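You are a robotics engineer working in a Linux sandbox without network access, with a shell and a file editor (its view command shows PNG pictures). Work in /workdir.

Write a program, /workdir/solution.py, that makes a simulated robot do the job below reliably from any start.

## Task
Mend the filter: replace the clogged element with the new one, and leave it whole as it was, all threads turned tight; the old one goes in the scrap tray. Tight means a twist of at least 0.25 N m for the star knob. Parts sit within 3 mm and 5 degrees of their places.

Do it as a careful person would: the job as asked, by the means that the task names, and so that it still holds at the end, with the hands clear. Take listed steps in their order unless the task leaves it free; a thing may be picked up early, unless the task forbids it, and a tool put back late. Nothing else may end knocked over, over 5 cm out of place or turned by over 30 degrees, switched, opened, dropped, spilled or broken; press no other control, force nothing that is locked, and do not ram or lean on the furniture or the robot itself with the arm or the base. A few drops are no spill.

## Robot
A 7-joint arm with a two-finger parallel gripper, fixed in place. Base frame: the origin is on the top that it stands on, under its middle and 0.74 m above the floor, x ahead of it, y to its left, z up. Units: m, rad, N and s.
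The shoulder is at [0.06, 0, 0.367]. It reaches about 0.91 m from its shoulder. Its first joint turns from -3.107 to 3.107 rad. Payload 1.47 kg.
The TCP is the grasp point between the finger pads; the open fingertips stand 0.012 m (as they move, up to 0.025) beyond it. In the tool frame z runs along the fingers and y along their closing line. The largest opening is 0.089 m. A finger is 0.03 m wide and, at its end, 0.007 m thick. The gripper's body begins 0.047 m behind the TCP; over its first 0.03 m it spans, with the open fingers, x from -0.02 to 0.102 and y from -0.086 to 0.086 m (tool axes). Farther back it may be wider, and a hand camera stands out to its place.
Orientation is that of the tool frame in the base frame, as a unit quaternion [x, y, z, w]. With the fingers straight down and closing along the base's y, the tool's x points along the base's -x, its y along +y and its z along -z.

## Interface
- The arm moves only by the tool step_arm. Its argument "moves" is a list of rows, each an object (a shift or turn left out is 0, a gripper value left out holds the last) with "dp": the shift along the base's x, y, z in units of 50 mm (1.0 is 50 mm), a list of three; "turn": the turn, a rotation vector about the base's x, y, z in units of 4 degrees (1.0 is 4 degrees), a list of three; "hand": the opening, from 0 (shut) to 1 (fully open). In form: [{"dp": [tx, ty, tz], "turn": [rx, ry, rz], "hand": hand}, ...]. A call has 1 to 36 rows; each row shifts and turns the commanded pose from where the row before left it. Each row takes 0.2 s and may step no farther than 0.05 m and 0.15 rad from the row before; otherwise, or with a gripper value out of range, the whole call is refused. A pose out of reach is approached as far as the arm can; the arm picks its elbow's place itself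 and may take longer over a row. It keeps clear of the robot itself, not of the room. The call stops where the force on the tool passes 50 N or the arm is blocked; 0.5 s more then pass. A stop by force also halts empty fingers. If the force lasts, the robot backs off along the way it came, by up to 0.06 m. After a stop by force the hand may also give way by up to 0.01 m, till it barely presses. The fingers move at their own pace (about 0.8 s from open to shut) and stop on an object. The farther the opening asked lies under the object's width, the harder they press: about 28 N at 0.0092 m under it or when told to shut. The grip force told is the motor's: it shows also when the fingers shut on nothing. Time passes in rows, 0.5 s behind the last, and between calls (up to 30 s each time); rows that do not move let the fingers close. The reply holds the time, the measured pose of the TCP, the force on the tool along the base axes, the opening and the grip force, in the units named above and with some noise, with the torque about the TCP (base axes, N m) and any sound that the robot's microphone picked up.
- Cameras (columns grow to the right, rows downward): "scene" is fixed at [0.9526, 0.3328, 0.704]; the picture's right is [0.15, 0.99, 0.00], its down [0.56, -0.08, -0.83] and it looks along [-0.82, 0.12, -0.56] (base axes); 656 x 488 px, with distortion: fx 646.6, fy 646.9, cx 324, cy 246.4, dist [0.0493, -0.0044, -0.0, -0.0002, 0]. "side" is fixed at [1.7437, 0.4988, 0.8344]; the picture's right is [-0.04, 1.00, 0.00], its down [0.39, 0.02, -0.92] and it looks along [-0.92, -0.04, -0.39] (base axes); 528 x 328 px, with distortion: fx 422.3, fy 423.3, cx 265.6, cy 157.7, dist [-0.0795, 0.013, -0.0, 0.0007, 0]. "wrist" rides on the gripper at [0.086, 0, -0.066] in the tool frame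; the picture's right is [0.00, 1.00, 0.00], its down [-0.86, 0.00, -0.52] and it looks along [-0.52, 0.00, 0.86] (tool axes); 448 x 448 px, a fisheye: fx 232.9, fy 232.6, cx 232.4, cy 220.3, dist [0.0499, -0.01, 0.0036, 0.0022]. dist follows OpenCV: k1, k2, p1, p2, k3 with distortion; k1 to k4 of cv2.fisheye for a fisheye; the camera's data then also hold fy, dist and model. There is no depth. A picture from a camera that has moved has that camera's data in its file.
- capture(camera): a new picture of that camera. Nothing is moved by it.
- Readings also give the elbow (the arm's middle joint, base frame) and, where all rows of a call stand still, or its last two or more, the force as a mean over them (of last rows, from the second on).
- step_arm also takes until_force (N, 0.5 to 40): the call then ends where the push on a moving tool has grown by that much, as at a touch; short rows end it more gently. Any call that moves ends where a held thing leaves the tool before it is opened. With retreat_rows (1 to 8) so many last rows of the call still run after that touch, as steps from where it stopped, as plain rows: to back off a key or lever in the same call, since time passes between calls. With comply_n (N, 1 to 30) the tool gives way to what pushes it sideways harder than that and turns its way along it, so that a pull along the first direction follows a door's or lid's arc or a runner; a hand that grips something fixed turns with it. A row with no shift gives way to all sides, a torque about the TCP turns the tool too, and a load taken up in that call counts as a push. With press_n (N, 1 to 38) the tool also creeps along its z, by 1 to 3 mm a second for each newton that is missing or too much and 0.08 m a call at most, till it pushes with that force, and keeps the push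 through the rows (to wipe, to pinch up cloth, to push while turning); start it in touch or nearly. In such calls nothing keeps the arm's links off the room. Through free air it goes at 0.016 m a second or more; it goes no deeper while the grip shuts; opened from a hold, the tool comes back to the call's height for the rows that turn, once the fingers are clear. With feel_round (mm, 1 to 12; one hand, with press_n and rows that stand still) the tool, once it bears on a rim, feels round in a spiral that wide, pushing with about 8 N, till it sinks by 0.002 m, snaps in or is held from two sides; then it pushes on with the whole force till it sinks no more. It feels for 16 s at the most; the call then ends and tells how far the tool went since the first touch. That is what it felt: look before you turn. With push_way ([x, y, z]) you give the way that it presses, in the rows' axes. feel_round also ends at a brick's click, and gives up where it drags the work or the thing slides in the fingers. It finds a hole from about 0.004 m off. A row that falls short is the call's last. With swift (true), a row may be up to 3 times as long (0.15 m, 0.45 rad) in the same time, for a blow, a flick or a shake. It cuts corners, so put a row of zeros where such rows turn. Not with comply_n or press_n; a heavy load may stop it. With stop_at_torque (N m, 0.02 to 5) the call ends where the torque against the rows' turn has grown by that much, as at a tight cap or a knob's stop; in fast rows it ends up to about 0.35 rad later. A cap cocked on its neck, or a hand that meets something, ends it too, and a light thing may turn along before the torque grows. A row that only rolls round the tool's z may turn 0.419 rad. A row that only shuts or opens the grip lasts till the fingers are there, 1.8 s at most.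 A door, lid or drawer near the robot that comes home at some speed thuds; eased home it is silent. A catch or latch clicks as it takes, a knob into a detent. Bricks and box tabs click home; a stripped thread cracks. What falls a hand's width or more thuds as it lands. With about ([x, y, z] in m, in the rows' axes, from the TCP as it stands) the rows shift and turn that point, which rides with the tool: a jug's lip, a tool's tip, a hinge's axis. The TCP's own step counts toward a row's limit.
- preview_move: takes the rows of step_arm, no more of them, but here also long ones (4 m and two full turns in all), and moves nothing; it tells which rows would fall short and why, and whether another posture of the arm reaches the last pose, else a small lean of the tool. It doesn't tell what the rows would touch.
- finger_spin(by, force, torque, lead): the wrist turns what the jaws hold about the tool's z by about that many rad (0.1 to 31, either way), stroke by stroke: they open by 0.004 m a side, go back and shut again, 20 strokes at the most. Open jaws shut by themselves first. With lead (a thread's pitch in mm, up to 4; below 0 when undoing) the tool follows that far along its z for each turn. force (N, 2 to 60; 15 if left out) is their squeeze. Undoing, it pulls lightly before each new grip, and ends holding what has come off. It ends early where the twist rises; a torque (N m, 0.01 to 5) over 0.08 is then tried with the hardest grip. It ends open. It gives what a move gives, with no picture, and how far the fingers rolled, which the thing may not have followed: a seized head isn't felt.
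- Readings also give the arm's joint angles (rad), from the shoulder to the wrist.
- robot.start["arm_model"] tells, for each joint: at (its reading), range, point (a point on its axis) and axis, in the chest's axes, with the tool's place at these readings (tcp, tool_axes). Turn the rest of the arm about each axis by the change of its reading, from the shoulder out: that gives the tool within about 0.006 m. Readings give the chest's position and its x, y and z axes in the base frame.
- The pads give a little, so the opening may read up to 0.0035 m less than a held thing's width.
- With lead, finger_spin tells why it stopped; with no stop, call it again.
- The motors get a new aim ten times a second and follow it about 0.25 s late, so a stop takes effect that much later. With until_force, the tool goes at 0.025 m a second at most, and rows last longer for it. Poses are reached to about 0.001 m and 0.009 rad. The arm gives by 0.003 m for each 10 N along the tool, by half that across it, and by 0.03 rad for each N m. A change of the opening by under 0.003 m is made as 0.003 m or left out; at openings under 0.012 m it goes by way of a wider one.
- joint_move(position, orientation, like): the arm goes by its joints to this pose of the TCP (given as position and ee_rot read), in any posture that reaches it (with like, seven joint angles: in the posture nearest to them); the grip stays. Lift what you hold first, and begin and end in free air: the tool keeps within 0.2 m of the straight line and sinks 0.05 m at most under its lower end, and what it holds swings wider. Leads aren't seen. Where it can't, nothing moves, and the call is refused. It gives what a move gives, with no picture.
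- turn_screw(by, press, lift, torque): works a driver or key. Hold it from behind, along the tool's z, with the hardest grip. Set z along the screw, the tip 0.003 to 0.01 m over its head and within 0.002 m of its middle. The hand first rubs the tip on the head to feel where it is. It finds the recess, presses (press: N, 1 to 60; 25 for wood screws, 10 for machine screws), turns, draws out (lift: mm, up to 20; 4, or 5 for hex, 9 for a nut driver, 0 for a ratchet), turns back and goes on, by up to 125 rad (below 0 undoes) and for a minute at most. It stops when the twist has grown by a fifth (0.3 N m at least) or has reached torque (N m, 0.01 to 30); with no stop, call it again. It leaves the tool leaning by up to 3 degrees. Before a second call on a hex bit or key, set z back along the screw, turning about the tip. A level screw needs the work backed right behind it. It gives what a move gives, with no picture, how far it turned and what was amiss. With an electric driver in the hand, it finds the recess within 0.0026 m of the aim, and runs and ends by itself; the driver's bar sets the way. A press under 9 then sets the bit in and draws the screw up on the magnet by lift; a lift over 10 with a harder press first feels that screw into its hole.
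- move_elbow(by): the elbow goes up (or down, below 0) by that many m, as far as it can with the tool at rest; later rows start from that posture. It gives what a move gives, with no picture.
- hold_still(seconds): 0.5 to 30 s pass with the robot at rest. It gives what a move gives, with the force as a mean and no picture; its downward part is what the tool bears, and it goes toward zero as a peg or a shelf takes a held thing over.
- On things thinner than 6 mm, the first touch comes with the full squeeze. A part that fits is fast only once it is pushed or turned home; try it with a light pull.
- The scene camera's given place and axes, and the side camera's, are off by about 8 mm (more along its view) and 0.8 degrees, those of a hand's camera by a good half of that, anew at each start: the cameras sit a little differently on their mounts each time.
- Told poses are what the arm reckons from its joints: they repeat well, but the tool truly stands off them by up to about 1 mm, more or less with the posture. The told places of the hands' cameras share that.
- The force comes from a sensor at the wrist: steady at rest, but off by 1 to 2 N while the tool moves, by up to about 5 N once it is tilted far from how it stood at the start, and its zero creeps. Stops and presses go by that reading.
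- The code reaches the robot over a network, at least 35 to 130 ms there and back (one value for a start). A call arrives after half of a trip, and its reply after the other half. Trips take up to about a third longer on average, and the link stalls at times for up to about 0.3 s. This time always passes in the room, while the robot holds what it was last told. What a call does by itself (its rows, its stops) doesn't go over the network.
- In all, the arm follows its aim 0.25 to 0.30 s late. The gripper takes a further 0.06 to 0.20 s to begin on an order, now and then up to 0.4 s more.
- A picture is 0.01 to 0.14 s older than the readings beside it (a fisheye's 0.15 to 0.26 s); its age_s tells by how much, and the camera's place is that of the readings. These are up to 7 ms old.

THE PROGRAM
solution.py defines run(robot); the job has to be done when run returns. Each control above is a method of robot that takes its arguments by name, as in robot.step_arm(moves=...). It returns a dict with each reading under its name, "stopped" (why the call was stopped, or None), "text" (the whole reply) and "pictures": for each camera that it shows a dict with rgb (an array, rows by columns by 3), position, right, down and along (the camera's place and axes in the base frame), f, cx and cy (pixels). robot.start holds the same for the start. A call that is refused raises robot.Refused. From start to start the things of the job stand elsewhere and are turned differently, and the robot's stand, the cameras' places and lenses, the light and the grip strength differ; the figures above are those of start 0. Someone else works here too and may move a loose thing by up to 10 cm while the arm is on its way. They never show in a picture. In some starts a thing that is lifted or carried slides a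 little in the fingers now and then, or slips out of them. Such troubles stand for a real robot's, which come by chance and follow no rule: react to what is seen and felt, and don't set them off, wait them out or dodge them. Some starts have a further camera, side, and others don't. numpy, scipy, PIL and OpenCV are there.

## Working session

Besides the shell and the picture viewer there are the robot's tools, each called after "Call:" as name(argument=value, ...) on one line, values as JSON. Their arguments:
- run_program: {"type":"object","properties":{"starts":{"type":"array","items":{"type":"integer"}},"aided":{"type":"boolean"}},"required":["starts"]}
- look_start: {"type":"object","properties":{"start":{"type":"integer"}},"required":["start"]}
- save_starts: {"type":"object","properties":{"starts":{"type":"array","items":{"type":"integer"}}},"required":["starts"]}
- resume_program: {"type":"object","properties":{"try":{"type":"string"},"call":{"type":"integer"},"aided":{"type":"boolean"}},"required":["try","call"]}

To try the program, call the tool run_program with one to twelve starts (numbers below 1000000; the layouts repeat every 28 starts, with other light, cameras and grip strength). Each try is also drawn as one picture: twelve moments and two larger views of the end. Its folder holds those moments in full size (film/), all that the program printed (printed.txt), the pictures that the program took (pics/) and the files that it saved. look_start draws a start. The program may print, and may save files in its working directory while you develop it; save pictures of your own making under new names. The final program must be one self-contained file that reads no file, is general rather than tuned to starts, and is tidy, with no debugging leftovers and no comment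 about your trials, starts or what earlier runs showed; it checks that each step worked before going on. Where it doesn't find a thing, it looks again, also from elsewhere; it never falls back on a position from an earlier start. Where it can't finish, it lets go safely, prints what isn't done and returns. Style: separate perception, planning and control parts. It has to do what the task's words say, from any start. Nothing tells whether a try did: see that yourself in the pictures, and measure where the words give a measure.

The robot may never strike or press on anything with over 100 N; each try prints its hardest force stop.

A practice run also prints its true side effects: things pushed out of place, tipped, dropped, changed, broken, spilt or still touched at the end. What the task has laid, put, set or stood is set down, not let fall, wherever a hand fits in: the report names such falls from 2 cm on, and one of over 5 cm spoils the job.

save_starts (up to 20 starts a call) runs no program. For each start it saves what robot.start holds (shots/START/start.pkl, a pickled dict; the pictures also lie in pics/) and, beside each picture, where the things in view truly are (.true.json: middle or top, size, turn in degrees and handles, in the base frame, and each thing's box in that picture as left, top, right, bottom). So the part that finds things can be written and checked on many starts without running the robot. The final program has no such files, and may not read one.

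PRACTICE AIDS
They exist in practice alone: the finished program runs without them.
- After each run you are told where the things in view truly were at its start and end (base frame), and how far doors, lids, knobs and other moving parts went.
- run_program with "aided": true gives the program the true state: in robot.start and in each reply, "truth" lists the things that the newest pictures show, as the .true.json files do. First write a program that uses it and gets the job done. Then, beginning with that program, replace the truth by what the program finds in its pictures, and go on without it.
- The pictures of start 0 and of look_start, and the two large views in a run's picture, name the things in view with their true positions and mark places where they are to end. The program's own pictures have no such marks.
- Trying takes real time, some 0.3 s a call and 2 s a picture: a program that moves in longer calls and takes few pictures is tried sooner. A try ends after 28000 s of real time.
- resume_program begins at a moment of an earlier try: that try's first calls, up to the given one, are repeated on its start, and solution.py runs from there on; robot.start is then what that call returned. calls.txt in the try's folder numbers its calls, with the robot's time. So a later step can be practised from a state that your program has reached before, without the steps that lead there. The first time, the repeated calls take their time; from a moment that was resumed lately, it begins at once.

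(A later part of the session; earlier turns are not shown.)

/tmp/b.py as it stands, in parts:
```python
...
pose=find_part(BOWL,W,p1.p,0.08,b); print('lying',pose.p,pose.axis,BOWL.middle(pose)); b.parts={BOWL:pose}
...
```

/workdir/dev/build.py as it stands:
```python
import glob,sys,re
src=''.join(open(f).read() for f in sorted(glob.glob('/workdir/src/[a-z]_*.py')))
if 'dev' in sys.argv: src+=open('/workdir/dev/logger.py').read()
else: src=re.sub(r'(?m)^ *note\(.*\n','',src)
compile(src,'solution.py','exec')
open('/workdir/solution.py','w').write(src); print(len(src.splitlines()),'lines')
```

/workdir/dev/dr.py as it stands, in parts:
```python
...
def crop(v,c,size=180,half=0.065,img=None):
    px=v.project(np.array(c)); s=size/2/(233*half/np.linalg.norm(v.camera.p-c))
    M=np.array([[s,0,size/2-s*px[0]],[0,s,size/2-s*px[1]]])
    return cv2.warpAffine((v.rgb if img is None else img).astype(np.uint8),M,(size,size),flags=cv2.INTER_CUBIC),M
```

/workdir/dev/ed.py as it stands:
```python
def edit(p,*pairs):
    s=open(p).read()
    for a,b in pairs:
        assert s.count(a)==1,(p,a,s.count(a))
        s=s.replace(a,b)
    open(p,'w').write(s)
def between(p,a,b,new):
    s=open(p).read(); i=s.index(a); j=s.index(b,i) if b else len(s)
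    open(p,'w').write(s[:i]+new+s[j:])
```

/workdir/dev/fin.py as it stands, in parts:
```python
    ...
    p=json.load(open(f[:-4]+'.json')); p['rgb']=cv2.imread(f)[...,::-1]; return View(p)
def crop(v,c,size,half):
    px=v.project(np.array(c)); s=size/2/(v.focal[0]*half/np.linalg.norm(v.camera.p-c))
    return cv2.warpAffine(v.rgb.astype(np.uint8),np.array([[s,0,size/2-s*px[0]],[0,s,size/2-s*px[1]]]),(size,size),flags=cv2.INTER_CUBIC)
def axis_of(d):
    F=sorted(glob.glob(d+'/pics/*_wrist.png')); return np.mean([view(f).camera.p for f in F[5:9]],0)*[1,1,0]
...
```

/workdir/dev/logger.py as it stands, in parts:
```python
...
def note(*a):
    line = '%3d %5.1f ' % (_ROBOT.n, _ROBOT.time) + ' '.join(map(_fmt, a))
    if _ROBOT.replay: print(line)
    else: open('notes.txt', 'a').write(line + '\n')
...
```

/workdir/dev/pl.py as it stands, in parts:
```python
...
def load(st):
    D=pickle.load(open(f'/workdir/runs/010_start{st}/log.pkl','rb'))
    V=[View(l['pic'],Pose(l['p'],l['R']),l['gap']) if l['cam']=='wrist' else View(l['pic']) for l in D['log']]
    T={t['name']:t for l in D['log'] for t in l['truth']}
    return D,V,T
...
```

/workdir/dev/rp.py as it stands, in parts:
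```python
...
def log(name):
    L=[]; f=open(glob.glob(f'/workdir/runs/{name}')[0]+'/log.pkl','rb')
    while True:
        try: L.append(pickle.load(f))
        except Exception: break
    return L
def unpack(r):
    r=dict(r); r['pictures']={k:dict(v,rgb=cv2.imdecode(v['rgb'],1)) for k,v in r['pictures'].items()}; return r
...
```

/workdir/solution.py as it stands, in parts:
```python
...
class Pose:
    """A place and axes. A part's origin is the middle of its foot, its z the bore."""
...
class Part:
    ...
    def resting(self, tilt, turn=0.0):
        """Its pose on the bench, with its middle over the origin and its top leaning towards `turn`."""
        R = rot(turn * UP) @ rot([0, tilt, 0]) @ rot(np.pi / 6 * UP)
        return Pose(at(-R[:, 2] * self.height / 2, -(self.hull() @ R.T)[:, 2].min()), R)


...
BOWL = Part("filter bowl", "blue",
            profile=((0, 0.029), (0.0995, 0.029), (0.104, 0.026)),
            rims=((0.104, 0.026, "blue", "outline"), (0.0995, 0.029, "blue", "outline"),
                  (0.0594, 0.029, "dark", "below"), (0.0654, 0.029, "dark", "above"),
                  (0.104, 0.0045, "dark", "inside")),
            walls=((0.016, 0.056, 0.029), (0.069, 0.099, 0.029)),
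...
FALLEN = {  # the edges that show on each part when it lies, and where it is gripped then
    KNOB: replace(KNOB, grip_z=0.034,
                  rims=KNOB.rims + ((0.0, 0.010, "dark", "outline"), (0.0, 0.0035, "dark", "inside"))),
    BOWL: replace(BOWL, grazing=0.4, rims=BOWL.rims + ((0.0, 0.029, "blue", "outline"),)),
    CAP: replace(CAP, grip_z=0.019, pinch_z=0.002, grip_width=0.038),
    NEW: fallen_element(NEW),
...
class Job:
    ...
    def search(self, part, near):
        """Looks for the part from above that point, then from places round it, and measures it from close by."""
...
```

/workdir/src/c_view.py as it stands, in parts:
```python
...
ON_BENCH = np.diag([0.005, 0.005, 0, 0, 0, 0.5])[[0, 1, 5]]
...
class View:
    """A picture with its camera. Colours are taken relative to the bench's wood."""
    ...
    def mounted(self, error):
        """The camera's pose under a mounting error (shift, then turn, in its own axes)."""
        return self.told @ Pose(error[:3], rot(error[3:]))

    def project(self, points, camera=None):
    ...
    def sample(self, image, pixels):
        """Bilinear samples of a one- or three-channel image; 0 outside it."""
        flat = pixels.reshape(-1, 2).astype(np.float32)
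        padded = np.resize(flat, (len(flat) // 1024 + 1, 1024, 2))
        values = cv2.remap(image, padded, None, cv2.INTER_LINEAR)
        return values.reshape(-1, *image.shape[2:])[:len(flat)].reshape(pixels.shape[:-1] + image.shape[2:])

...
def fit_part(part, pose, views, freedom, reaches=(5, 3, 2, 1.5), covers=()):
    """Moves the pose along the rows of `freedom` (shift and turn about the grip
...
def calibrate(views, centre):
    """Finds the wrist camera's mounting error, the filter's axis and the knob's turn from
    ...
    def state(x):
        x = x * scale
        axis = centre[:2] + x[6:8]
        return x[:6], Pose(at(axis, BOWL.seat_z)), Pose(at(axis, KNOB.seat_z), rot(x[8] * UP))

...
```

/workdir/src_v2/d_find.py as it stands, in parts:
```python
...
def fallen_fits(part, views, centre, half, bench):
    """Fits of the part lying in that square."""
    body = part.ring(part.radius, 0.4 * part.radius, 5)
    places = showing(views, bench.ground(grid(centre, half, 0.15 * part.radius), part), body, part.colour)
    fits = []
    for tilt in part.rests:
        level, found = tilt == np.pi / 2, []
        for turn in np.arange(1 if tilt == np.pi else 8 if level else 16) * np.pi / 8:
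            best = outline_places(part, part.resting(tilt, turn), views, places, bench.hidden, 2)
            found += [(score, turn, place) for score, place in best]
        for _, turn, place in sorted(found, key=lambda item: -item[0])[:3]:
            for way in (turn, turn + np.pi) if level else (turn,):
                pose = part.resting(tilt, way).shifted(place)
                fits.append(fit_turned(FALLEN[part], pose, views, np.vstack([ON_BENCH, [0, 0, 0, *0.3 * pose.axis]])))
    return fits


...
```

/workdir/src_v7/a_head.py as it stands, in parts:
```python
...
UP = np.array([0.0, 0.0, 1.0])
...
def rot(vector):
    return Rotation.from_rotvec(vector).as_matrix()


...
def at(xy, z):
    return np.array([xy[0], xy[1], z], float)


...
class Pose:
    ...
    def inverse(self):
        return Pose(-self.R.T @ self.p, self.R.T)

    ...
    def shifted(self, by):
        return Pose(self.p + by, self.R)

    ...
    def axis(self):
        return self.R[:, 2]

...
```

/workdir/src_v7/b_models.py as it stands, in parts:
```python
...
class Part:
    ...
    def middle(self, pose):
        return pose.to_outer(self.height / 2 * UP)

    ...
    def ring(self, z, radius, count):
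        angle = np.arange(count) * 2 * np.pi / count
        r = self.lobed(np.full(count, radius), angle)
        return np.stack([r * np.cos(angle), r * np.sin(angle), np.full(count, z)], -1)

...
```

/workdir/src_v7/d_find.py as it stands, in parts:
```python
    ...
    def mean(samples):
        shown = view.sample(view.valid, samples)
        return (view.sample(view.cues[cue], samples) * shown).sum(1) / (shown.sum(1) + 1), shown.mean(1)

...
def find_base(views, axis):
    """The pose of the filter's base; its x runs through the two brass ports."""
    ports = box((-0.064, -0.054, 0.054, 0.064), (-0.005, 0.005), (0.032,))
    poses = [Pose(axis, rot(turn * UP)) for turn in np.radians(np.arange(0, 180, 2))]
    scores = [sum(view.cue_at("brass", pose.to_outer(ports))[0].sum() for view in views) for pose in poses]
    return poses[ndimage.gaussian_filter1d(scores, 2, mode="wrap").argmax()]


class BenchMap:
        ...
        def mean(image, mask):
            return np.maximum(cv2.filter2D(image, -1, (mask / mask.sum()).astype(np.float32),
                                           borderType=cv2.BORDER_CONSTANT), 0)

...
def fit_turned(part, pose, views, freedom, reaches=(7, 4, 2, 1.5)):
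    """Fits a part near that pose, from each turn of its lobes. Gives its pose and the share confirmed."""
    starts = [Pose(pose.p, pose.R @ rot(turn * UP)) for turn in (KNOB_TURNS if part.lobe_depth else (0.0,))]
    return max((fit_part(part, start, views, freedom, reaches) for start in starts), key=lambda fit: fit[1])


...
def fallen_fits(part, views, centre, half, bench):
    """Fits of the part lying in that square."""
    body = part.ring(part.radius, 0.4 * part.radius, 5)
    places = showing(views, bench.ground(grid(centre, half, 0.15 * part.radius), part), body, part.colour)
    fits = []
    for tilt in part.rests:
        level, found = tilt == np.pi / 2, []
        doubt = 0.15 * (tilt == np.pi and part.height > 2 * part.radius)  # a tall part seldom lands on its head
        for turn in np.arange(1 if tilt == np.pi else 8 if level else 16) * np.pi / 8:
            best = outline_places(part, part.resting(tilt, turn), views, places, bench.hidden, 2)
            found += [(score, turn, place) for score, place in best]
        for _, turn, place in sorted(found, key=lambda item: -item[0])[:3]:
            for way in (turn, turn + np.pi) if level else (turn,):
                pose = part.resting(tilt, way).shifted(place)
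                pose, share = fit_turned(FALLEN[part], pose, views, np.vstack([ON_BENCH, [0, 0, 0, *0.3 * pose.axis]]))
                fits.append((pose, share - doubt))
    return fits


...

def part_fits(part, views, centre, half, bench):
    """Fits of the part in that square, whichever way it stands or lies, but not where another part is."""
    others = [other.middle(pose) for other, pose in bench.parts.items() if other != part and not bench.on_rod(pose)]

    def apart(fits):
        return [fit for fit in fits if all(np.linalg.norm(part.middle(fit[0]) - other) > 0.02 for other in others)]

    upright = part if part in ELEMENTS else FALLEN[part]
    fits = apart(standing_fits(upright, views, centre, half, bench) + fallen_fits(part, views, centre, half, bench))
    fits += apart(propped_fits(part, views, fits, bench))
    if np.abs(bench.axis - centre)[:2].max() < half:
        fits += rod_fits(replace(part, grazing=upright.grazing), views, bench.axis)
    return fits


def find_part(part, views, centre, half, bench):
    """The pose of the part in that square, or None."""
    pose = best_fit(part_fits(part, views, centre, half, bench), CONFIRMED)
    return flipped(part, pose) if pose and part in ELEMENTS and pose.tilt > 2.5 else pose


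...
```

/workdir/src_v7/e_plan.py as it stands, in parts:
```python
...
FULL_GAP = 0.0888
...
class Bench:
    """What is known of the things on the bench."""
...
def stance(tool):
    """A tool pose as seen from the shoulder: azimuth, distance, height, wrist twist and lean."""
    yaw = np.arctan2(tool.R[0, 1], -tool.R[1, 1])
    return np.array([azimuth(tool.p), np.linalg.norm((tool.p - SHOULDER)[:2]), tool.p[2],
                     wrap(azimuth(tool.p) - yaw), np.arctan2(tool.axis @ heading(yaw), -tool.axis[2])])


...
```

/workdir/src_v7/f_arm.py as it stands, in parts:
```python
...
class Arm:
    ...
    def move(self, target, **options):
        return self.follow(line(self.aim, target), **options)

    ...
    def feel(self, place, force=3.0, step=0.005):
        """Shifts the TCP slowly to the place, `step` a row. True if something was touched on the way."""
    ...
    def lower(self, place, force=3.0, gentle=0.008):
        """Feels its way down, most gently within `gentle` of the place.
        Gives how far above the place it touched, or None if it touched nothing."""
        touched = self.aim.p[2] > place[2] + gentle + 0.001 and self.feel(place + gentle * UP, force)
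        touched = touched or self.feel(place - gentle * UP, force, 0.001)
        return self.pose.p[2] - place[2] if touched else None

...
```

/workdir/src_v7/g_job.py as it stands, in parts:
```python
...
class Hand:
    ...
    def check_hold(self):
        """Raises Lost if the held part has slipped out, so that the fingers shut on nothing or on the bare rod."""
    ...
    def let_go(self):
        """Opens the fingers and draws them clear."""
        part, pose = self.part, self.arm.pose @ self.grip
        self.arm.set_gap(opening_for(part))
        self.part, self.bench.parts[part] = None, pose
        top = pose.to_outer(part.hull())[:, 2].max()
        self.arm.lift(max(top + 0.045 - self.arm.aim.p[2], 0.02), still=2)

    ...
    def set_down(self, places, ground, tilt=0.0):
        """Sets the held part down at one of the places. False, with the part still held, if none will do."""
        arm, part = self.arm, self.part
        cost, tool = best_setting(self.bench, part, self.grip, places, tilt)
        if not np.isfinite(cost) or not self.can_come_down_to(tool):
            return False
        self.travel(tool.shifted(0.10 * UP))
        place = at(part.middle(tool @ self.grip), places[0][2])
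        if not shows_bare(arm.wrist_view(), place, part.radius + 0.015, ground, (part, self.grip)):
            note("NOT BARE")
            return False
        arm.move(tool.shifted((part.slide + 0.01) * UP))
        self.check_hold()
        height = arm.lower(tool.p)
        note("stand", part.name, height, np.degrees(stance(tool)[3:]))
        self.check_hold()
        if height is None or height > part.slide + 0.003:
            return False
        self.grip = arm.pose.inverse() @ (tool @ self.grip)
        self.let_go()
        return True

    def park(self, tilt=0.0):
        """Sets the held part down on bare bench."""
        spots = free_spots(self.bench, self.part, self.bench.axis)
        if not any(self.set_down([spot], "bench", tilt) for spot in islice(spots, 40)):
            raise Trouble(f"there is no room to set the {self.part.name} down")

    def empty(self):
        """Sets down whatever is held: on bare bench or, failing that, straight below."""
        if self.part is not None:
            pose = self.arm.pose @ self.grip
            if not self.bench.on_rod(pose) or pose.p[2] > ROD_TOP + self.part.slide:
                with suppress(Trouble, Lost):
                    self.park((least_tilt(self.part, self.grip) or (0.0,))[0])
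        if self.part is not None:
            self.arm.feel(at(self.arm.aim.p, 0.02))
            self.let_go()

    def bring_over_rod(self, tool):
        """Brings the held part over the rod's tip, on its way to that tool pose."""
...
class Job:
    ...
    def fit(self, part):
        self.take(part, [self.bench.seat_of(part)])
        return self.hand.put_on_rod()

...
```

```bash
cd /workdir && python3 - <<'E'
exec(open('dev/ed.py').read())
edit('src/g_job.py',
("""        arm.move(tool.shifted((part.slide + 0.01) * UP))
        self.check_hold()
        height = arm.lower(tool.p)
        note("stand", part.name, height, np.degrees(stance(tool)[3:]))
        self.check_hold()
        if height is None or height > part.slide + 0.003:
            return False
        self.grip = arm.pose.inverse() @ (tool @ self.grip)
        self.let_go()
        return True
""","""        height = arm.lower(tool.p)
        note("stand", part.name, height, np.degrees(stance(tool)[3:]))
        self.check_hold()
        if height is None:
            return False
        if height < part.slide + 0.003:
            self.grip = arm.pose.inverse() @ (tool @ self.grip)
            self.let_go()
            return True
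        if ground == "bench":  # nothing is in the way, so the part has swung in the fingers
            self.set_down_below()
            raise Lost
        return False

    def set_down_below(self):
        \"\"\"Lowers the held part till it bears on something, and lets go.\"\"\"
        self.arm.feel(at(self.arm.aim.p, 0.02))
        self.let_go()
"""),
("""            self.arm.feel(at(self.arm.aim.p, 0.02))
            self.let_go()

    def bring""","""            self.set_down_below()

    def bring"""))
E
cat >> /tmp/b.py <<'E'
E
sed -i '/^G=turning_grips/,$d' /tmp/b.py; echo "print(find_part(KNOB,W1,c1,0.3,b).p)" >> /tmp/b.py; python3 /tmp/b.py | tail -1; sed -n 84,103p runs/049_start252/calls.txt | tr '\n' ';'
```

```text
[0.398 0.442 0.   ]
84 152.7 s step_arm;85 152.8 s preview_move;86 155.2 s step_arm;87 156.2 s step_arm;88 157.8 s step_arm;89 162.8 s step_arm;90 164.1 s joint_move;91 165.3 s step_arm;92 165.4 s capture;93 167.3 s step_arm;94 167.4 s capture;95 169.2 s step_arm;96 169.3 s capture;97 171.2 s step_arm;98 171.3 s capture;99 183.1 s step_arm;100 185.2 s step_arm;101 186.2 s joint_move;102 187.4 s step_arm;103 187.5 s capture;
```

```bash
cd /workdir; python3 dev/build.py; python3 dev/resume2.py 049_start252 7 "{'new element':(0.395,0.638,0),'brass cap':(0.297,0.552,0.12),'filter bowl':(0.172,0.057,0),'star knob':(0.398,0.442,0),'clogged element':(0.297,0.552,0.04)}"
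```

```text
1725 lines
1787 lines
[0.29776839 0.55184344 0.144     ] 0.7683000604960678
```

Call:
resume_program(try="runs/049_start252", call=101)

```text
start 252: the program ran to its end; ended at 1141 s after 406 calls; force stops 0; side effects: none; picture: runs/050_start252/film.png
truly, at the start (base frame, m): new element middle [0.395, 0.638, 0.04], turned 67.0 degrees; filter bowl middle [0.297, 0.552, 0.092], turned 45.0 degrees; star knob middle [0.297, 0.552, 0.156], turned 45.0 degrees; scrap tray top [0.127, 0.41, 0.004], turned 45.0 degrees; scrap tray middle [0.127, 0.41, 0.018], turned 45.0 degrees
truly, at the end (base frame, m): new element middle [0.298, 0.552, 0.08], turned 69.0 degrees; brass end cap middle [0.297, 0.551, 0.13], turned 42.0 degrees; filter bowl middle [0.306, 0.371, 0.052], turned 121.0 degrees; star knob middle [0.398, 0.442, 0.012], turned -82.0 degrees; clogged element middle [0.113, 0.416, 0.044], turned 91.0 degrees; scrap tray top [0.11, 0.417, 0.004], turned 50.0 degrees; scrap tray middle [0.11, 0.417, 0.018], turned 50.0 degrees; coolant filter leaflet middle [0.015, 0.674, 0.133], turned 27.0 degrees
Stopped, since the filter bowl could not be brought to its place. Not done: fit the bowl; screw the star knob on tight.
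```

```bash
cd /workdir && cut -c1-135 runs/050_start252/notes.txt | head -70
```

```text
 12 196.9 SEARCH filter bowl [0.1712 0.0566 0.0284] 88.809
 13 196.9 TURN filter bowl [88.81 90.00] [39.05 -15.00] r0.16 pinch 0.024 w 0.058
 20 223.3 stand filter bowl 0.045 [-56.80 -13.77]
 33 242.4 SEARCH filter bowl [0.3134 0.3508 0.0520] 0.000
 42 269.6 stand brass cap 0.000 [30.01 0.03]
 53 299.0 stand clogged element -0.000 [-30.00 0.16]
 65 316.2 in tray True [1.91 -3.82 4.00]
 67 324.1 look new element [0.36 1.08 0.00] [0.00 12.00]
 69 326.3 look new element [-0.2365 0.1045 0.0000] [0.00 12.00]
 76 344.9 seat new element -0.000 [-0.3580 0.2961 -0.1446] [-0.00 11.99]
 81 354.1 probe new element 0.900
 84 358.6 look brass cap [0.0171 -0.2862 -0.0522] [30.00 0.00]
 86 360.9 look brass cap [0.1332 0.2465 -0.0000] [30.00 0.00]
 93 375.2 seat brass cap 0.000 [-0.6278 0.3113 0.3848] [0.0003 -0.1042]
 98 383.4 probe brass cap 0.800
101 388.2 look filter bowl None [0.0000 0.0000]
111 402.5 SEARCH filter bowl [0.3134 0.3507 0.0520] 0.000
113 411.4 look filter bowl [0.28 -1.29 -0.00] [-45.00 0.00]
115 413.8 look filter bowl None [-45.00 0.00]
125 428.6 SEARCH filter bowl [0.3133 0.3509 0.0520] 0.000
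127 440.2 look filter bowl None [45.00 0.00]
129 442.6 look filter bowl None [45.00 0.00]
135 455.6 seat filter bowl 0.100 [0.30 1.15 100.00] [0.0000 0.0000]
136 472.9 FELT [0.30 1.55 99.00] None
139 491.9 FELT [0.10 1.25 97.80] None
147 507.5 stand filter bowl -0.001 [0.0000 0.0000]
159 523.9 SEARCH filter bowl [0.3060 0.3697 0.0520] 0.000
161 534.0 look filter bowl None [0.0000 0.0000]
171 547.4 SEARCH filter bowl [0.3060 0.3695 0.0520] 0.000
173 556.6 look filter bowl None [-45.00 0.00]
183 571.5 SEARCH filter bowl [0.3062 0.3695 0.0520] 0.000
185 583.0 look filter bowl None [45.00 0.00]
187 585.4 look filter bowl None [45.00 0.00]
193 598.5 seat filter bowl 0.099 [0.37 0.63 99.05] [-0.0053 -0.0112]
194 615.7 FELT [0.77 2.53 98.25] None
197 634.8 FELT [0.87 2.73 96.95] None
205 651.4 stand filter bowl -0.001 [59.97 -0.01]
217 666.1 SEARCH filter bowl [0.3043 0.3719 0.0520] 0.000
219 677.0 look filter bowl None [45.00 0.00]
221 679.3 look filter bowl None [45.00 0.00]
226 687.3 SLIPPED filter bowl [0.3047 0.3753 0.2826]
237 700.5 SEARCH filter bowl None None
259 742.8 SEARCH filter bowl [0.3042 0.3788 0.0520] 0.000
261 751.9 look filter bowl None [45.00 0.00]
263 754.3 look filter bowl None [45.00 0.00]
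269 767.4 seat filter bowl 0.099 [-0.05 0.74 99.05] [0.0047 0.1261]
270 784.6 FELT [0.15 0.64 97.55] None
273 803.7 FELT [1.15 0.34 96.15] None
281 819.1 stand filter bowl 0.005 [59.97 0.13]
293 833.7 SEARCH filter bowl [0.3067 0.3708 0.0520] 0.000
295 844.8 look filter bowl None [45.00 0.00]
297 847.1 look filter bowl None [45.00 0.00]
303 860.3 seat filter bowl 0.100 [0.59 0.59 99.54] [0.0053 0.0113]
304 877.5 FELT [1.09 -0.01 97.04] None
307 896.6 FELT [0.69 1.09 95.54] None
315 914.1 stand filter bowl -0.004 [59.95 0.01]
327 928.6 SEARCH filter bowl [0.3065 0.3708 0.0520] 0.000
329 940.1 look filter bowl None [45.00 0.00]
331 942.5 look filter bowl None [45.00 0.00]
337 955.5 seat filter bowl 0.099 [0.25 0.92 99.45] [0.0053 0.0112]
338 972.7 FELT [-0.05 0.32 97.35] None
341 991.9 FELT [-0.55 -0.08 95.35] None
349 1009.2 stand filter bowl -0.003 [60.05 0.01]
361 1023.6 SEARCH filter bowl [0.3082 0.3703 0.0520] 0.000
363 1034.5 look filter bowl None [45.00 0.00]
365 1036.8 look filter bowl None [45.00 0.00]
370 1044.2 SLIPPED filter bowl [0.3083 0.3701 0.2393]
381 1057.8 SEARCH filter bowl [0.3134 0.3752 0.0520] 0.000
383 1069.0 look filter bowl None [45.00 0.00]
385 1071.3 look filter bowl None [45.00 0.00]
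```

```bash
cd /workdir; cat > dev/inv.py <<'E'
# upright against inverted fits of the bowl: run 050 (inverted) and the searches of other runs
exec(open('/workdir/dev/dr.py').read())
def looks(name,e,word='SEARCH filter bowl'):
    L=log(name)
    for m in re.finditer(r'(\d+) +\S+ '+word+r' \[(.*)\] (\S+)',open(f'/workdir/runs/{name}/notes.txt').read()):
        n=int(m.group(1)); caps=[i for i in range(n+1) if L[i][0]=='capture' and L[i][1]['camera']=='wrist'][-4:]
        yield n,np.array(m.group(2).split(),float),float(m.group(3)),[vw(L,i,e) for i in caps]
M=Pose(np.array([0.086,0,-0.066]),np.array([[0,1,0],[-0.857,0,-0.515],[-0.515,0,0.857]]).T)
def vw(L,i,e):
    gap=next(L[k][2]['finger_gap'] for k in range(i,-1,-1) if not isinstance(L[k][2],str) and 'finger_gap' in L[k][2])
    v=View(unpack(L[i][2])['pictures']['wrist'],M,gap); v.camera=v.mounted(e); return v
E252=np.array(eval(re.search(r"_D=\{'e': (\[.*?\])",open('/workdir/runs/050_start252/solution.py').read()).group(1)))
def both(W,c):
    return [fit_part(FALLEN[BOWL],FALLEN[BOWL].resting(t).shifted(at(c,0)),W,ON_BENCH,(7,4,2,1.5))[1] for t in (0,np.pi)]
if __name__=='__main__' and len(sys.argv)>1:
    ims=[]
    for n,c,t,W in list(looks('050_start252',E252))[1:6:2]:
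        print(n,np.round(both(W,c),2)); ims.append(np.hstack([crop(v,c,200,0.08) for v in W[:2]]))
    L=log('050_start252'); low=np.hstack([crop(vw(L,i,E252),np.array([0.3134,0.3507,0.07]),200,0.07) for i in (101,113,115,127,129,161)])
    cv2.imwrite('/workdir/v.png',np.vstack([np.hstack(ims),low])[...,::-1])
E
python3 dev/inv.py x; sed -n 16,97p src/c_view.py
```

```text
33 [0.55 0.65]
    return np.clip((x - low) / (high - low), 0, 1)


class View:
    """A picture with its camera. Colours are taken relative to the bench's wood."""

    def __init__(self, picture, mount=None, gap=None):
        self.rgb = picture["rgb"].astype(np.float32)
        axes = np.array([picture["right"], picture["down"], picture["along"]], float).T
        self.told = Pose(np.array(picture["position"], float), Rotation.from_matrix(axes).as_matrix())
        self.camera = self.told
        self.focal = np.array([picture["f"], picture.get("fy", picture["f"])])
        self.centre = np.array([picture["cx"], picture["cy"]])
        self.dist = np.array(picture.get("dist", np.zeros(5)), float)
        self.fisheye = picture.get("model") == "fisheye"
        self.tool, self.gap = None if mount is None else self.told @ mount.inverse(), gap
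        self.valid = self._valid_pixels()
        self.cues, self.levels = self._colours()

    def mounted(self, error):
        """The camera's pose under a mounting error (shift, then turn, in its own axes)."""
        return self.told @ Pose(error[:3], rot(error[3:]))

    def project(self, points, camera=None):
        c = (camera or self.camera).to_inner(points)
        k, off_axis = self.dist, np.maximum(np.hypot(c[..., 0], c[..., 1]), 1e-9)
        if self.fisheye:
            t = np.arctan2(off_axis, c[..., 2])
            bent = t * (1 + k[0] * t ** 2 + k[1] * t ** 4 + k[2] * t ** 6 + k[3] * t ** 8)
            bent = np.where(t < 1.4, bent, 9.0)
        else:
            t = off_axis / np.maximum(c[..., 2], 1e-6)
            bent = np.where(t < 1.2, t * (1 + k[0] * t ** 2 + k[1] * t ** 4), 9.0)
        return self.centre + self.focal * c[..., :2] * (bent / off_axis)[..., None]

    def sample(self, image, pixels):
        """Bilinear samples of a one- or three-channel image; 0 outside it."""
        flat = pixels.reshape(-1, 2).astype(np.float32)
        padded = np.resize(flat, (len(flat) // 1024 + 1, 1024, 2))
        values = cv2.remap(image, padded, None, cv2.INTER_LINEAR)
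        return values.reshape(-1, *image.shape[2:])[:len(flat)].reshape(pixels.shape[:-1] + image.shape[2:])

    def cue_at(self, cue, points):
        """A colour cue at points of the room, and whether the picture shows them."""
        pixels = self.project(points)
        return self.sample(self.cues[cue], pixels), self.sample(self.valid, pixels) > 0.99

    def _valid_pixels(self):
        """The pixels that show neither the lens's black corners nor the gripper."""
        valid = np.ones(self.rgb.shape[:2], np.uint8)
        if self.fisheye:
            rows, columns = np.indices(valid.shape)
            lit = self.rgb.max(-1) > 12
            far = np.hypot(columns - self.centre[0], rows - self.centre[1]) > 0.9 * self.focal[0]
            valid = cv2.erode((lit | ~far).astype(np.uint8), np.ones((5, 5), np.uint8))
        if self.tool is not None:
            for corners in gripper_outline(self.gap):
                pixels = self.project(self.tool.to_outer(corners))
                cv2.fillConvexPoly(valid, cv2.convexHull(np.round(pixels).astype(np.int32)), 0)
        return valid.astype(np.float32)

    def _colours(self):
        """For each colour a cue from 0 to 1, and a level that falls across its edges."""
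        log = np.log(cv2.GaussianBlur(self.rgb, (0, 0), 0.6) + 8)
        red, blue, light = log[..., 0] - log[..., 1], log[..., 2] - log[..., 1], log[..., 1]
        plain = (self.valid > 0) & (np.abs(red - 0.08) < 0.25) & (np.abs(blue + 0.2) < 0.3) & (light > 4.3)
        if plain.sum() > 500:
            low, high = np.percentile((red - blue)[plain], [62, 90])
            plain &= (red - blue >= low) & (red - blue <= high)
        else:
            plain = self.valid > 0
        red, blue, light = (x - np.median(x[plain]) for x in (red, blue, light))
        cool, glare = blue - red, ramp(light, 0.15, 0.25) * ramp(self.rgb[..., 0], 235, 250)
        cues = {"blue": ramp(cool, 0.36, 0.58),
                "red": ramp(red, 0.32, 0.64),
                "brass": np.maximum(ramp(-blue, 0.15, 0.4) * ramp(-red, -0.6, -0.45), glare),
                "dark": ramp(-light, 0.45, 1.05),
                "grey": ramp(cool, 0.05, 0.12) * ramp(-cool, -0.5, -0.36),
                "wood": ramp(-cool, -0.1, -0.05) * ramp(cool, -0.18, -0.1) * ramp(light, -0.9, -0.6)}
        cues["dark"] *= 1 - np.maximum(cues["blue"], cues["red"])
        cues["paper"] = cues["grey"] * ramp(light, -0.5, -0.2)
        cues["bench"] = np.maximum(cues["wood"], ramp(light, 0.0, 0.1))  # these two hold in glare, tooTraceback (most recent call last):
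  File "/workdir/dev/inv.py", line 18, in <module>
    print(n,np.round(both(W,c),2)); ims.append(np.hstack([crop(v,c,200,0.08) for v in W[:2]]))
                                               ~~~~~~~~~^^^^^^^^^^^^^^^^^^^^^^^^^^^^^^^^^^^^^
    arrs = atleast_1d(*tup)
    result = asanyarray(ary)
ValueError: setting an array element with a sequence. The requested array has an inhomogeneous shape after 1 dimensions. The detected shape was (2,) + inhomogeneous part.
```

View /workdir/v.png

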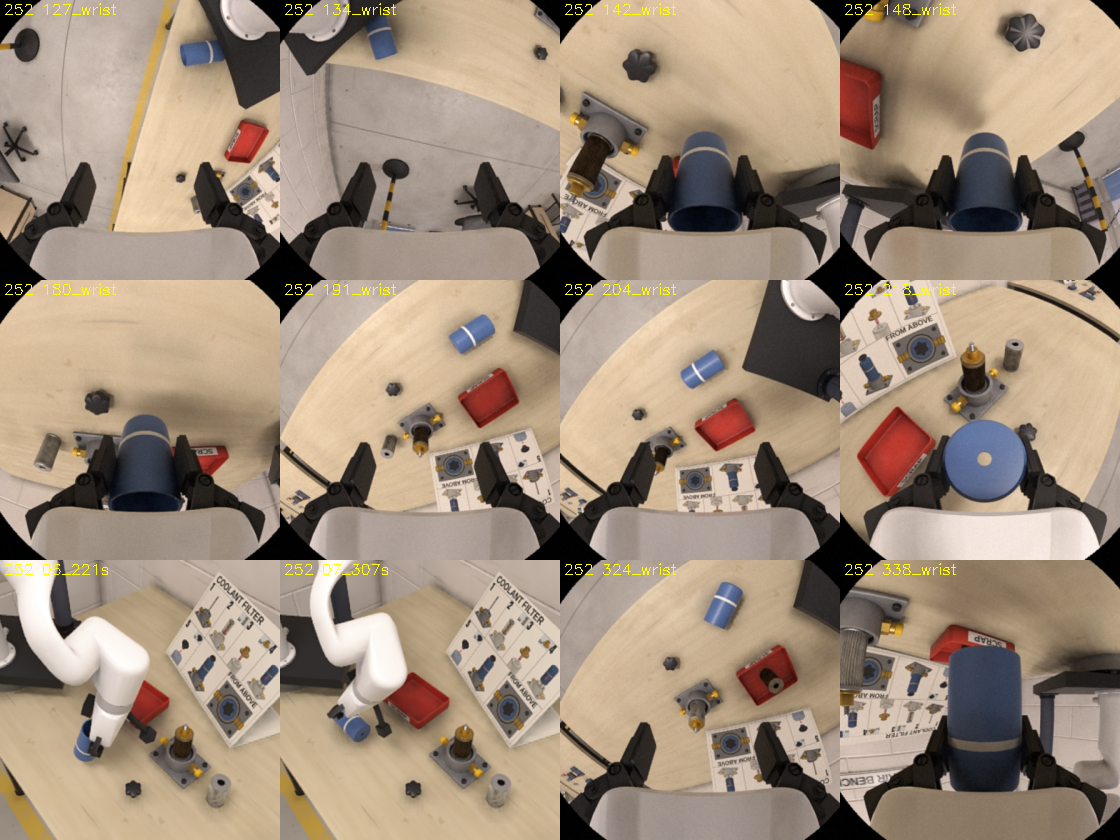

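```bash
cd /workdir && python3 - <<'E'
exec(open('dev/ed.py').read())
s=open('dev/inv.py').read()
s=s.replace("def both(","""def crop(v,c,size,half):
    px=v.project(np.array(c)); s=size/2/(v.focal[0]*half/np.linalg.norm(v.camera.p-c))
    return cv2.warpAffine(v.rgb.astype(np.uint8),np.array([[s,0,size/2-s*px[0]],[0,s,size/2-s*px[1]]]),(size,size),flags=cv2.INTER_CUBIC)
def both(""")
open('dev/inv.py','w').write(s)
E
python3 dev/inv.py x
```

```text
33 [0.55 0.65]
125 [0.59 0.68]
171 [0.58 0.73]
```

View /workdir/v.png

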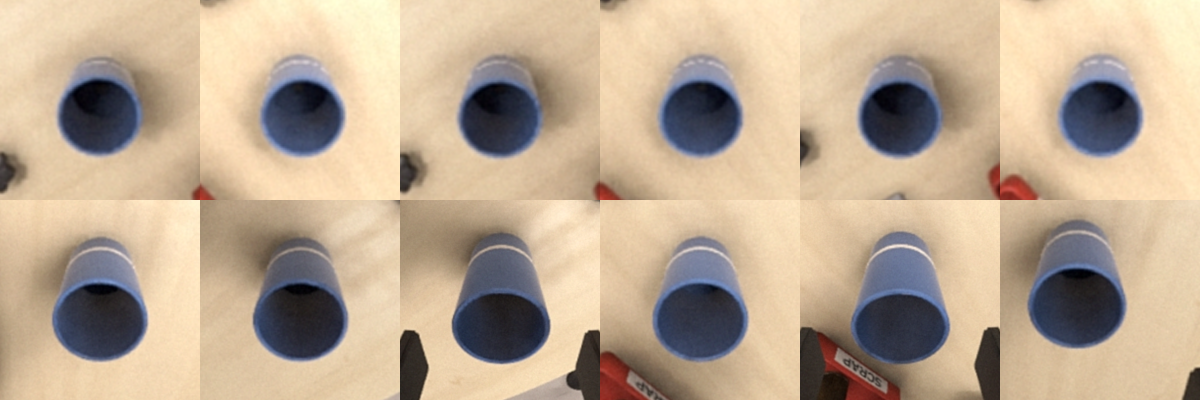

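```bash
cd /workdir && cat > dev/inv2.py <<'E'
import sys; sys.argv=['x']
exec(open('/workdir/dev/inv.py').read())
from multiprocessing import Pool
B0=FALLEN[BOWL]; B0=replace(B0,rims=tuple(r for r in B0.rims if r[:2]!=(0.0,0.026)))
MODELS=[B0,replace(B0,rims=B0.rims+((0.0,0.026,'dark','inside'),))]
def hollow(W,c):
    top=at(c,BOWL.height); out=[]
    for v in W:
        a,b=v.project(top+BOWL.ring(0,0.017,12)),v.project(top+BOWL.ring(0,0.0275,24))
        if v.sample(v.valid,b).min()>0.99: out.append(np.median(v.sample(v.levels['dark'],a))-np.median(v.sample(v.levels['dark'],b)))
    return np.mean(out) if out else np.nan
def rate(W,c):
    r=[]
    for m in MODELS:
        f=[fit_part(m,m.resting(t).shifted(at(c,0)),W,ON_BENCH,(7,4,2,1.5)) for t in (0,np.pi)]; r+=[f[0][1],f[1][1]]
    return r+[hollow(W,BOWL.middle(max(f,key=lambda x:x[1])[0]))]
def one(d):
    name=os.path.basename(d)
    try:
        if name.startswith('050'): return [('inv',n,*rate(W,c)) for n,c,t,W in looks(name,E252) if n>20]
        if 'SEARCH filter bowl' not in open(d+'/notes.txt').read(): return []
        e,b=state(name,log(name))
        return [(name[:3]+name[-4:] if t<10 else 'said180 '+name,n,*rate(W,c)) for n,c,t,W in looks(name,e) if (t<3 or t>170) and c[2]<0.06]
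    except Exception as x: return []
R=sum(Pool(2).map(one,sorted(glob.glob('/workdir/runs/0[23]*')+glob.glob('/workdir/runs/040*')+glob.glob('/workdir/runs/050*'))),[])
pickle.dump(R,open('/tmp/inv.pkl','wb'))
for kind,sel in (('inverted',lambda r:r[0]=='inv'),('upright',lambda r:r[0][0]=='0'),('said180',lambda r:r[0][0]=='s')):
    X=np.array([r[2:] for r in R if sel(r)])
    if len(X): print(kind,len(X),'\n  old diff',np.percentile(X[:,1]-X[:,0],[0,10,50,90,100]).round(2),'new diff',np.percentile(X[:,3]-X[:,2],[0,10,50,90,100]).round(2),'new inv share',np.percentile(X[:,3],[0,50,100]).round(2),'hollow',np.nanpercentile(X[:,4],[0,10,50,90,100]).round(2))
print([r[:2] for r in R if r[0][0]=='s'])
E
time OMP_NUM_THREADS=1 OPENBLAS_NUM_THREADS=1 python3 dev/inv2.py
```

```text
inverted 12 
  old diff [0.05 0.05 0.09 0.13 0.15] new diff [-0.06 -0.05 -0.02  0.01  0.02] new inv share [0.53 0.55 0.58] hollow [0.98 0.98 1.   1.06 1.07]
upright 20 
  old diff [-0.24 -0.15 -0.07 -0.01  0.02] new diff [-0.45 -0.41 -0.39 -0.32 -0.3 ] new inv share [0.44 0.49 0.56] hollow [-0.2  -0.11 -0.08 -0.03 -0.03]
said180 5 
  old diff [-0.14 -0.13 -0.1   0.07  0.08] new diff [-0.4  -0.39 -0.38 -0.24 -0.23] new inv share [0.45 0.46 0.52] hollow [-0.06 -0.06 -0.05 -0.05 -0.04]
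[('said180 028_start140', 201), ('said180 028_start140', 211), ('said180 028_start140', 221), ('said180 029_start148', 136), ('said180 029_start150', 180)]
real	0m17.773s
user	0m30.623s
sys	0m1.966s
```

```bash
cd /workdir && python3 - <<'E'
exec(open('dev/ed.py').read())
edit('src/d_find.py',
("""        doubt = 0.15 * (tilt == np.pi and part.height > 2 * part.radius)  # a tall part seldom lands on its head
""",""),
("""                pose, share = fit_turned(FALLEN[part], pose, views, np.vstack([ON_BENCH, [0, 0, 0, *0.3 * pose.axis]]))
                fits.append((pose, share - doubt))
""","""                fits.append(fit_turned(FALLEN[part], pose, views, np.vstack([ON_BENCH, [0, 0, 0, *0.3 * pose.axis]])))
"""),
("""def part_fits(""","""def hollowness(views, top):
    \"\"\"How much darker the bowl's upper end is in its middle than at its rim.\"\"\"
    contrasts = []
    for view in views:
        inside, rim = (view.project(top + BOWL.ring(0, share * BOWL.radius, 24)) for share in (0.6, 0.95))
        if view.sample(view.valid, rim).min() > 0.99:
            darkness = view.levels["dark"]
            contrasts.append(np.median(view.sample(darkness, inside)) - np.percentile(view.sample(darkness, rim), 70))
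    return np.mean(contrasts) if contrasts else 0.0


def on_wrong_end(part, pose, views):
    \"\"\"Whether the pose has the bowl's open mouth up while the views show its closed top, or the other way round.\"\"\"
    if part != BOWL or abs(pose.axis[2]) < 0.9:
        return False
    return (hollowness(views, part.middle(pose) + part.height / 2 * UP) > 0.35) != (pose.axis[2] < 0)


def part_fits("""),
("""    def apart(fits):
        return [fit for fit in fits if all(np.linalg.norm(part.middle(fit[0]) - other) > 0.02 for other in others)]
""","""    def possible(fits):
        return [(pose, share) for pose, share in fits if not on_wrong_end(part, pose, views)
                and all(np.linalg.norm(part.middle(pose) - other) > 0.02 for other in others)]
"""),
("fits = apart(standing_fits","fits = possible(standing_fits"),("fits += apart(propped","fits += possible(propped"))
E
python3 dev/build.py; cat > dev/inv3.py <<'E'
import sys; sys.argv=['x']
exec(open('/workdir/dev/fin.py').read())
from multiprocessing import Pool
M=Pose(np.array([0.086,0,-0.066]),np.array([[0,1,0],[-0.857,0,-0.515],[-0.515,0,0.857]]).T)
def wview(f,e=np.zeros(6),gap=FULL_GAP):
    p=json.load(open(f[:-4]+'.json')); p['rgb']=cv2.imread(f)[...,::-1]
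    v=View(p,M,gap); v.camera=v.mounted(e); return v
def one(d):
    F=sorted(glob.glob(d+'/pics/*_wrist.png'))
    if len(F)!=25: return []
    V=[wview(f) for f in F[1:9]]; e,k,sh=calibrate(V,axis_of(d)); b=Bench(find_base(V[:4],at(k.p,0)),None,None)
    c=at((wview(F[22]).told@M.inverse()).p,0); W=[wview(f,e) for f in F[13:17]]
    q=find_part(BOWL,W,c,0.06,b); off=np.linalg.norm((np.mean([w.camera.p for w in W],0)-c)[:2])
    return [(off,np.nan if q is None else np.degrees(q.tilt),hollowness(W,at(c if q is None else q.p,0.104)))]
R=np.array(sum(Pool(2).map(one,sorted(glob.glob('/workdir/runs/04[12489]_*'))),[]))
print(len(R),'upright from the side: off',R[:,0].min().round(2),R[:,0].max().round(2),'not found',np.isnan(R[:,1]).sum(),'misread',(R[:,1]>5).sum(),'hollow',np.percentile(R[:,2],[0,50,90,100]).round(2))
E
OMP_NUM_THREADS=1 OPENBLAS_NUM_THREADS=1 python3 dev/inv3.py; cat > /tmp/i4.py <<'E'
import sys; sys.argv=['x']
exec(open('/workdir/dev/inv.py').read())
L=log('050_start252'); b=Bench(Pose(np.array([0.2978,0.5518,0]),rot(0.785*UP)),None,None)
caps=[i for i in range(len(L)) if L[i][0]=='capture']
sets=[(n,W) for n,c,t,W in looks('050_start252',E252) if n>20]+[(n,[vw(L,i,E252) for i in [c for c in caps if c<=n][-4:]]) for n in (65,237,248)]
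for n,W in sets:
    c=np.array([0.308,0.365,0]); q=find_part(BOWL,W,c,0.06,b); print(n,'off %.2f'%np.linalg.norm((np.mean([w.camera.p for w in W],0)-c)[:2]),q and '%.0f %.2f'%(np.degrees(q.tilt),hollowness(W,at(q.p,0.104))),end=' | ')
E
OMP_NUM_THREADS=1 python3 /tmp/i4.py
```

```text
1742 lines
40 upright from the side: off 0.14 0.38 not found 0 misread 0 hollow [-0.41 -0.32 -0.17 -0.11]
33 off 0.00 180 0.92 | 111 off 0.02 180 0.92 | 125 off 0.02 180 0.91 | 159 off 0.01 180 0.90 | 171 off 0.00 180 0.92 | 183 off 0.00 180 0.87 | 217 off 0.01 180 0.91 | 259 off 0.02 180 0.85 | 293 off 0.01 180 0.87 | 327 off 0.01 180 0.91 | 361 off 0.01 180 0.90 | 381 off 0.00 180 0.90 | 65 off 0.20 180 0.97 | 237 off 0.01 180 0.88 | 248 off 0.23 180 0.98 | 
```

```bash
cd /workdir; python3 dev/build.py; python3 dev/resume2.py 049_start252 7 "{'new element':(0.395,0.638,0),'brass cap':(0.297,0.552,0.12),'filter bowl':(0.172,0.057,0),'star knob':(0.398,0.442,0),'clogged element':(0.297,0.552,0.04)}"
```

```text
1742 lines
1804 lines
[0.29776839 0.55184344 0.144     ] 0.7683000604960678
```

Call:
resume_program(try="runs/049_start252", call=101)

```text
start 252: the program ran to its end; ended at 660 s after 217 calls; force stops 0; side effects: none; picture: runs/051_start252/film.png
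truly, at the start (base frame, m): new element middle [0.395, 0.638, 0.04], turned 67.0 degrees; filter bowl middle [0.297, 0.552, 0.092], turned 45.0 degrees; star knob middle [0.297, 0.552, 0.156], turned 45.0 degrees; scrap tray top [0.127, 0.41, 0.004], turned 45.0 degrees; scrap tray middle [0.127, 0.41, 0.018], turned 45.0 degrees
truly, at the end (base frame, m): new element middle [0.297, 0.552, 0.08], turned 71.0 degrees; brass end cap middle [0.297, 0.551, 0.13], turned 48.0 degrees; filter bowl middle [0.298, 0.551, 0.092], turned 124.0 degrees; star knob middle [0.297, 0.552, 0.156], turned 18.0 degrees; clogged element middle [0.114, 0.416, 0.044], turned 61.0 degrees; scrap tray top [0.11, 0.417, 0.004], turned 50.0 degrees; scrap tray middle [0.11, 0.417, 0.018], turned 50.0 degrees; coolant filter leaflet middle [0.015, 0.674, 0.133], turned 27.0 degrees
The star knob bears a twist of 0.46 N m.
The filter is mended.
```

```bash
cd /workdir && grep -v -E " look .* \[.*\] \[|probe" runs/051_start252/notes.txt | cut -c1-125 | head -40
```

```text
 12 196.9 SEARCH filter bowl [0.1712 0.0566 0.0285] 88.936
 13 196.9 TURN filter bowl [88.94 90.00] [39.15 -15.00] r0.16 pinch 0.024 w 0.058
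 20 223.6 stand filter bowl 0.045 [-56.80 -13.87]
 33 243.0 SEARCH filter bowl [0.3142 0.3478 0.0520] 180.000
 34 243.0 TURN filter bowl [180.00 90.00] [0.00 -35.00] r0.43 pinch 0.024 w 0.058
 40 268.1 SLIPPED filter bowl [0.3279 0.3591 0.1318]
 51 285.5 SEARCH filter bowl [0.3238 0.2955 0.0295] 91.025
 52 285.5 TURN filter bowl [91.03 0.00] [-50.01 -35.00] r0.41 pinch 0.066 w 0.058
 60 313.6 stand filter bowl 0.000 [-30.36 55.93]
 72 337.2 SEARCH filter bowl [0.3087 0.3725 0.0520] 0.000
 81 364.3 stand brass cap -0.000 [30.00 -0.06]
 92 393.8 stand clogged element -0.000 [0.0109 0.1261]
104 410.0 in tray True [2.12 -4.00 4.00]
115 438.0 seat new element -0.000 [-0.8035 0.2043 -0.1606] [-0.01 11.99]
131 464.9 seat brass cap 0.016 [-0.59 0.77 16.28] [0.0003 -0.1041]
132 483.1 FELT [-1.79 -0.43 -0.52] None
151 518.6 seat filter bowl 0.001 [-0.4457 0.6102 0.5729] [0.0025 -0.1010]
168 549.4 knob down -0.200 [-2.40 -1.90 0.80]
207 632.3 snug 10 stopped in row 2: the torque grew by the amount asked; the commanded pose is now the measured one 0.143
210 648.0 twist 0.460
210 648.0 tight True None
```

```bash
cd /workdir; rm -rf src_v8; cp -r src src_v8; cat dev/inject.py; cat dev/n.sh; python3 dev/build.py dev && cat dev/inject.py >> solution.py
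```

```text
import sys as _sys
_CHANCE = 0.4
_PLAN = {}
_follow = Arm.follow
def _inject(arm, poses, gap=None, still=0, **guards):
    f, names, job = _sys._getframe(1), [], None
    while f:
        names.append(f.f_code.co_name)
        if isinstance(f.f_locals.get('self'), Job): job = f.f_locals['self']
        f = f.f_back
    where = 'draw' if 'draw_off_rod' in names else 'travel' if 'travel' in names else None
    if job and job.hand and job.hand.part and where and job.to_do:
        key = len(job.to_do)
        if key not in _PLAN:
            rng = np.random.default_rng(int(abs(job.bench.axis[0]) * 1e7) + key)
            chance = _CHANCE * (2.0 if job.hand.part in (NEW, OLD) else 1.0)
            _PLAN[key] = (('draw' if where == 'draw' and rng.random() < 0.3 else 'travel'), rng.random()) if rng.random() < chance else None
        if _PLAN[key] and _PLAN[key][0] == where:
            poses = list(poses); k = int(_PLAN[key][1] * len(poses) * (0.85 if where == 'travel' else 1)); _PLAN[key] = None
            path = ([arm.aim] + poses)[:k + 3]; rows = arm._rows(path)[:36]; rows[min(k, len(rows) - 1)]['hand'] = 1.0
            arm._read(arm.robot.step_arm(moves=rows)); arm.aim = arm.pose
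            note('INJECT', job.hand.part.name, where, k, len(poses))
            arm.move(arm.aim.shifted(0.03 * UP)); arm.set_gap(0); arm.aim = arm.pose; arm.stopped = 'the held thing left the tool'
            return False
    return _follow(arm, poses, gap, still, **guards)
Arm.follow = _inject
#!/bin/bash
# short view of notes: n.sh RUNGLOB
for d in /workdir/runs/$1; do echo -n "${d##*start}: "; grep -E "INJECT|SLIPPED|DRAG|SEARCH|TURN|NO GRIP|MISSED|TROUBLE|GAVE|EXC|Error|NOT |FELT|None|REFUSED|tight|in tray False" $d/notes.txt | sed -E 's/^ *([0-9]+) +[0-9.]+ /\1 /; s/(star|filter|brass) //; s/ element//; s/the twist at.*//; s/\[[-0-9. ]+\] ([0-9]+)\.[0-9]+$/t\1/; s/\.00//g' | grep -v SLIPPED.*XX | cut -c1-${2:-70} | tr '\n' '|'; echo; done
1804 lines
```

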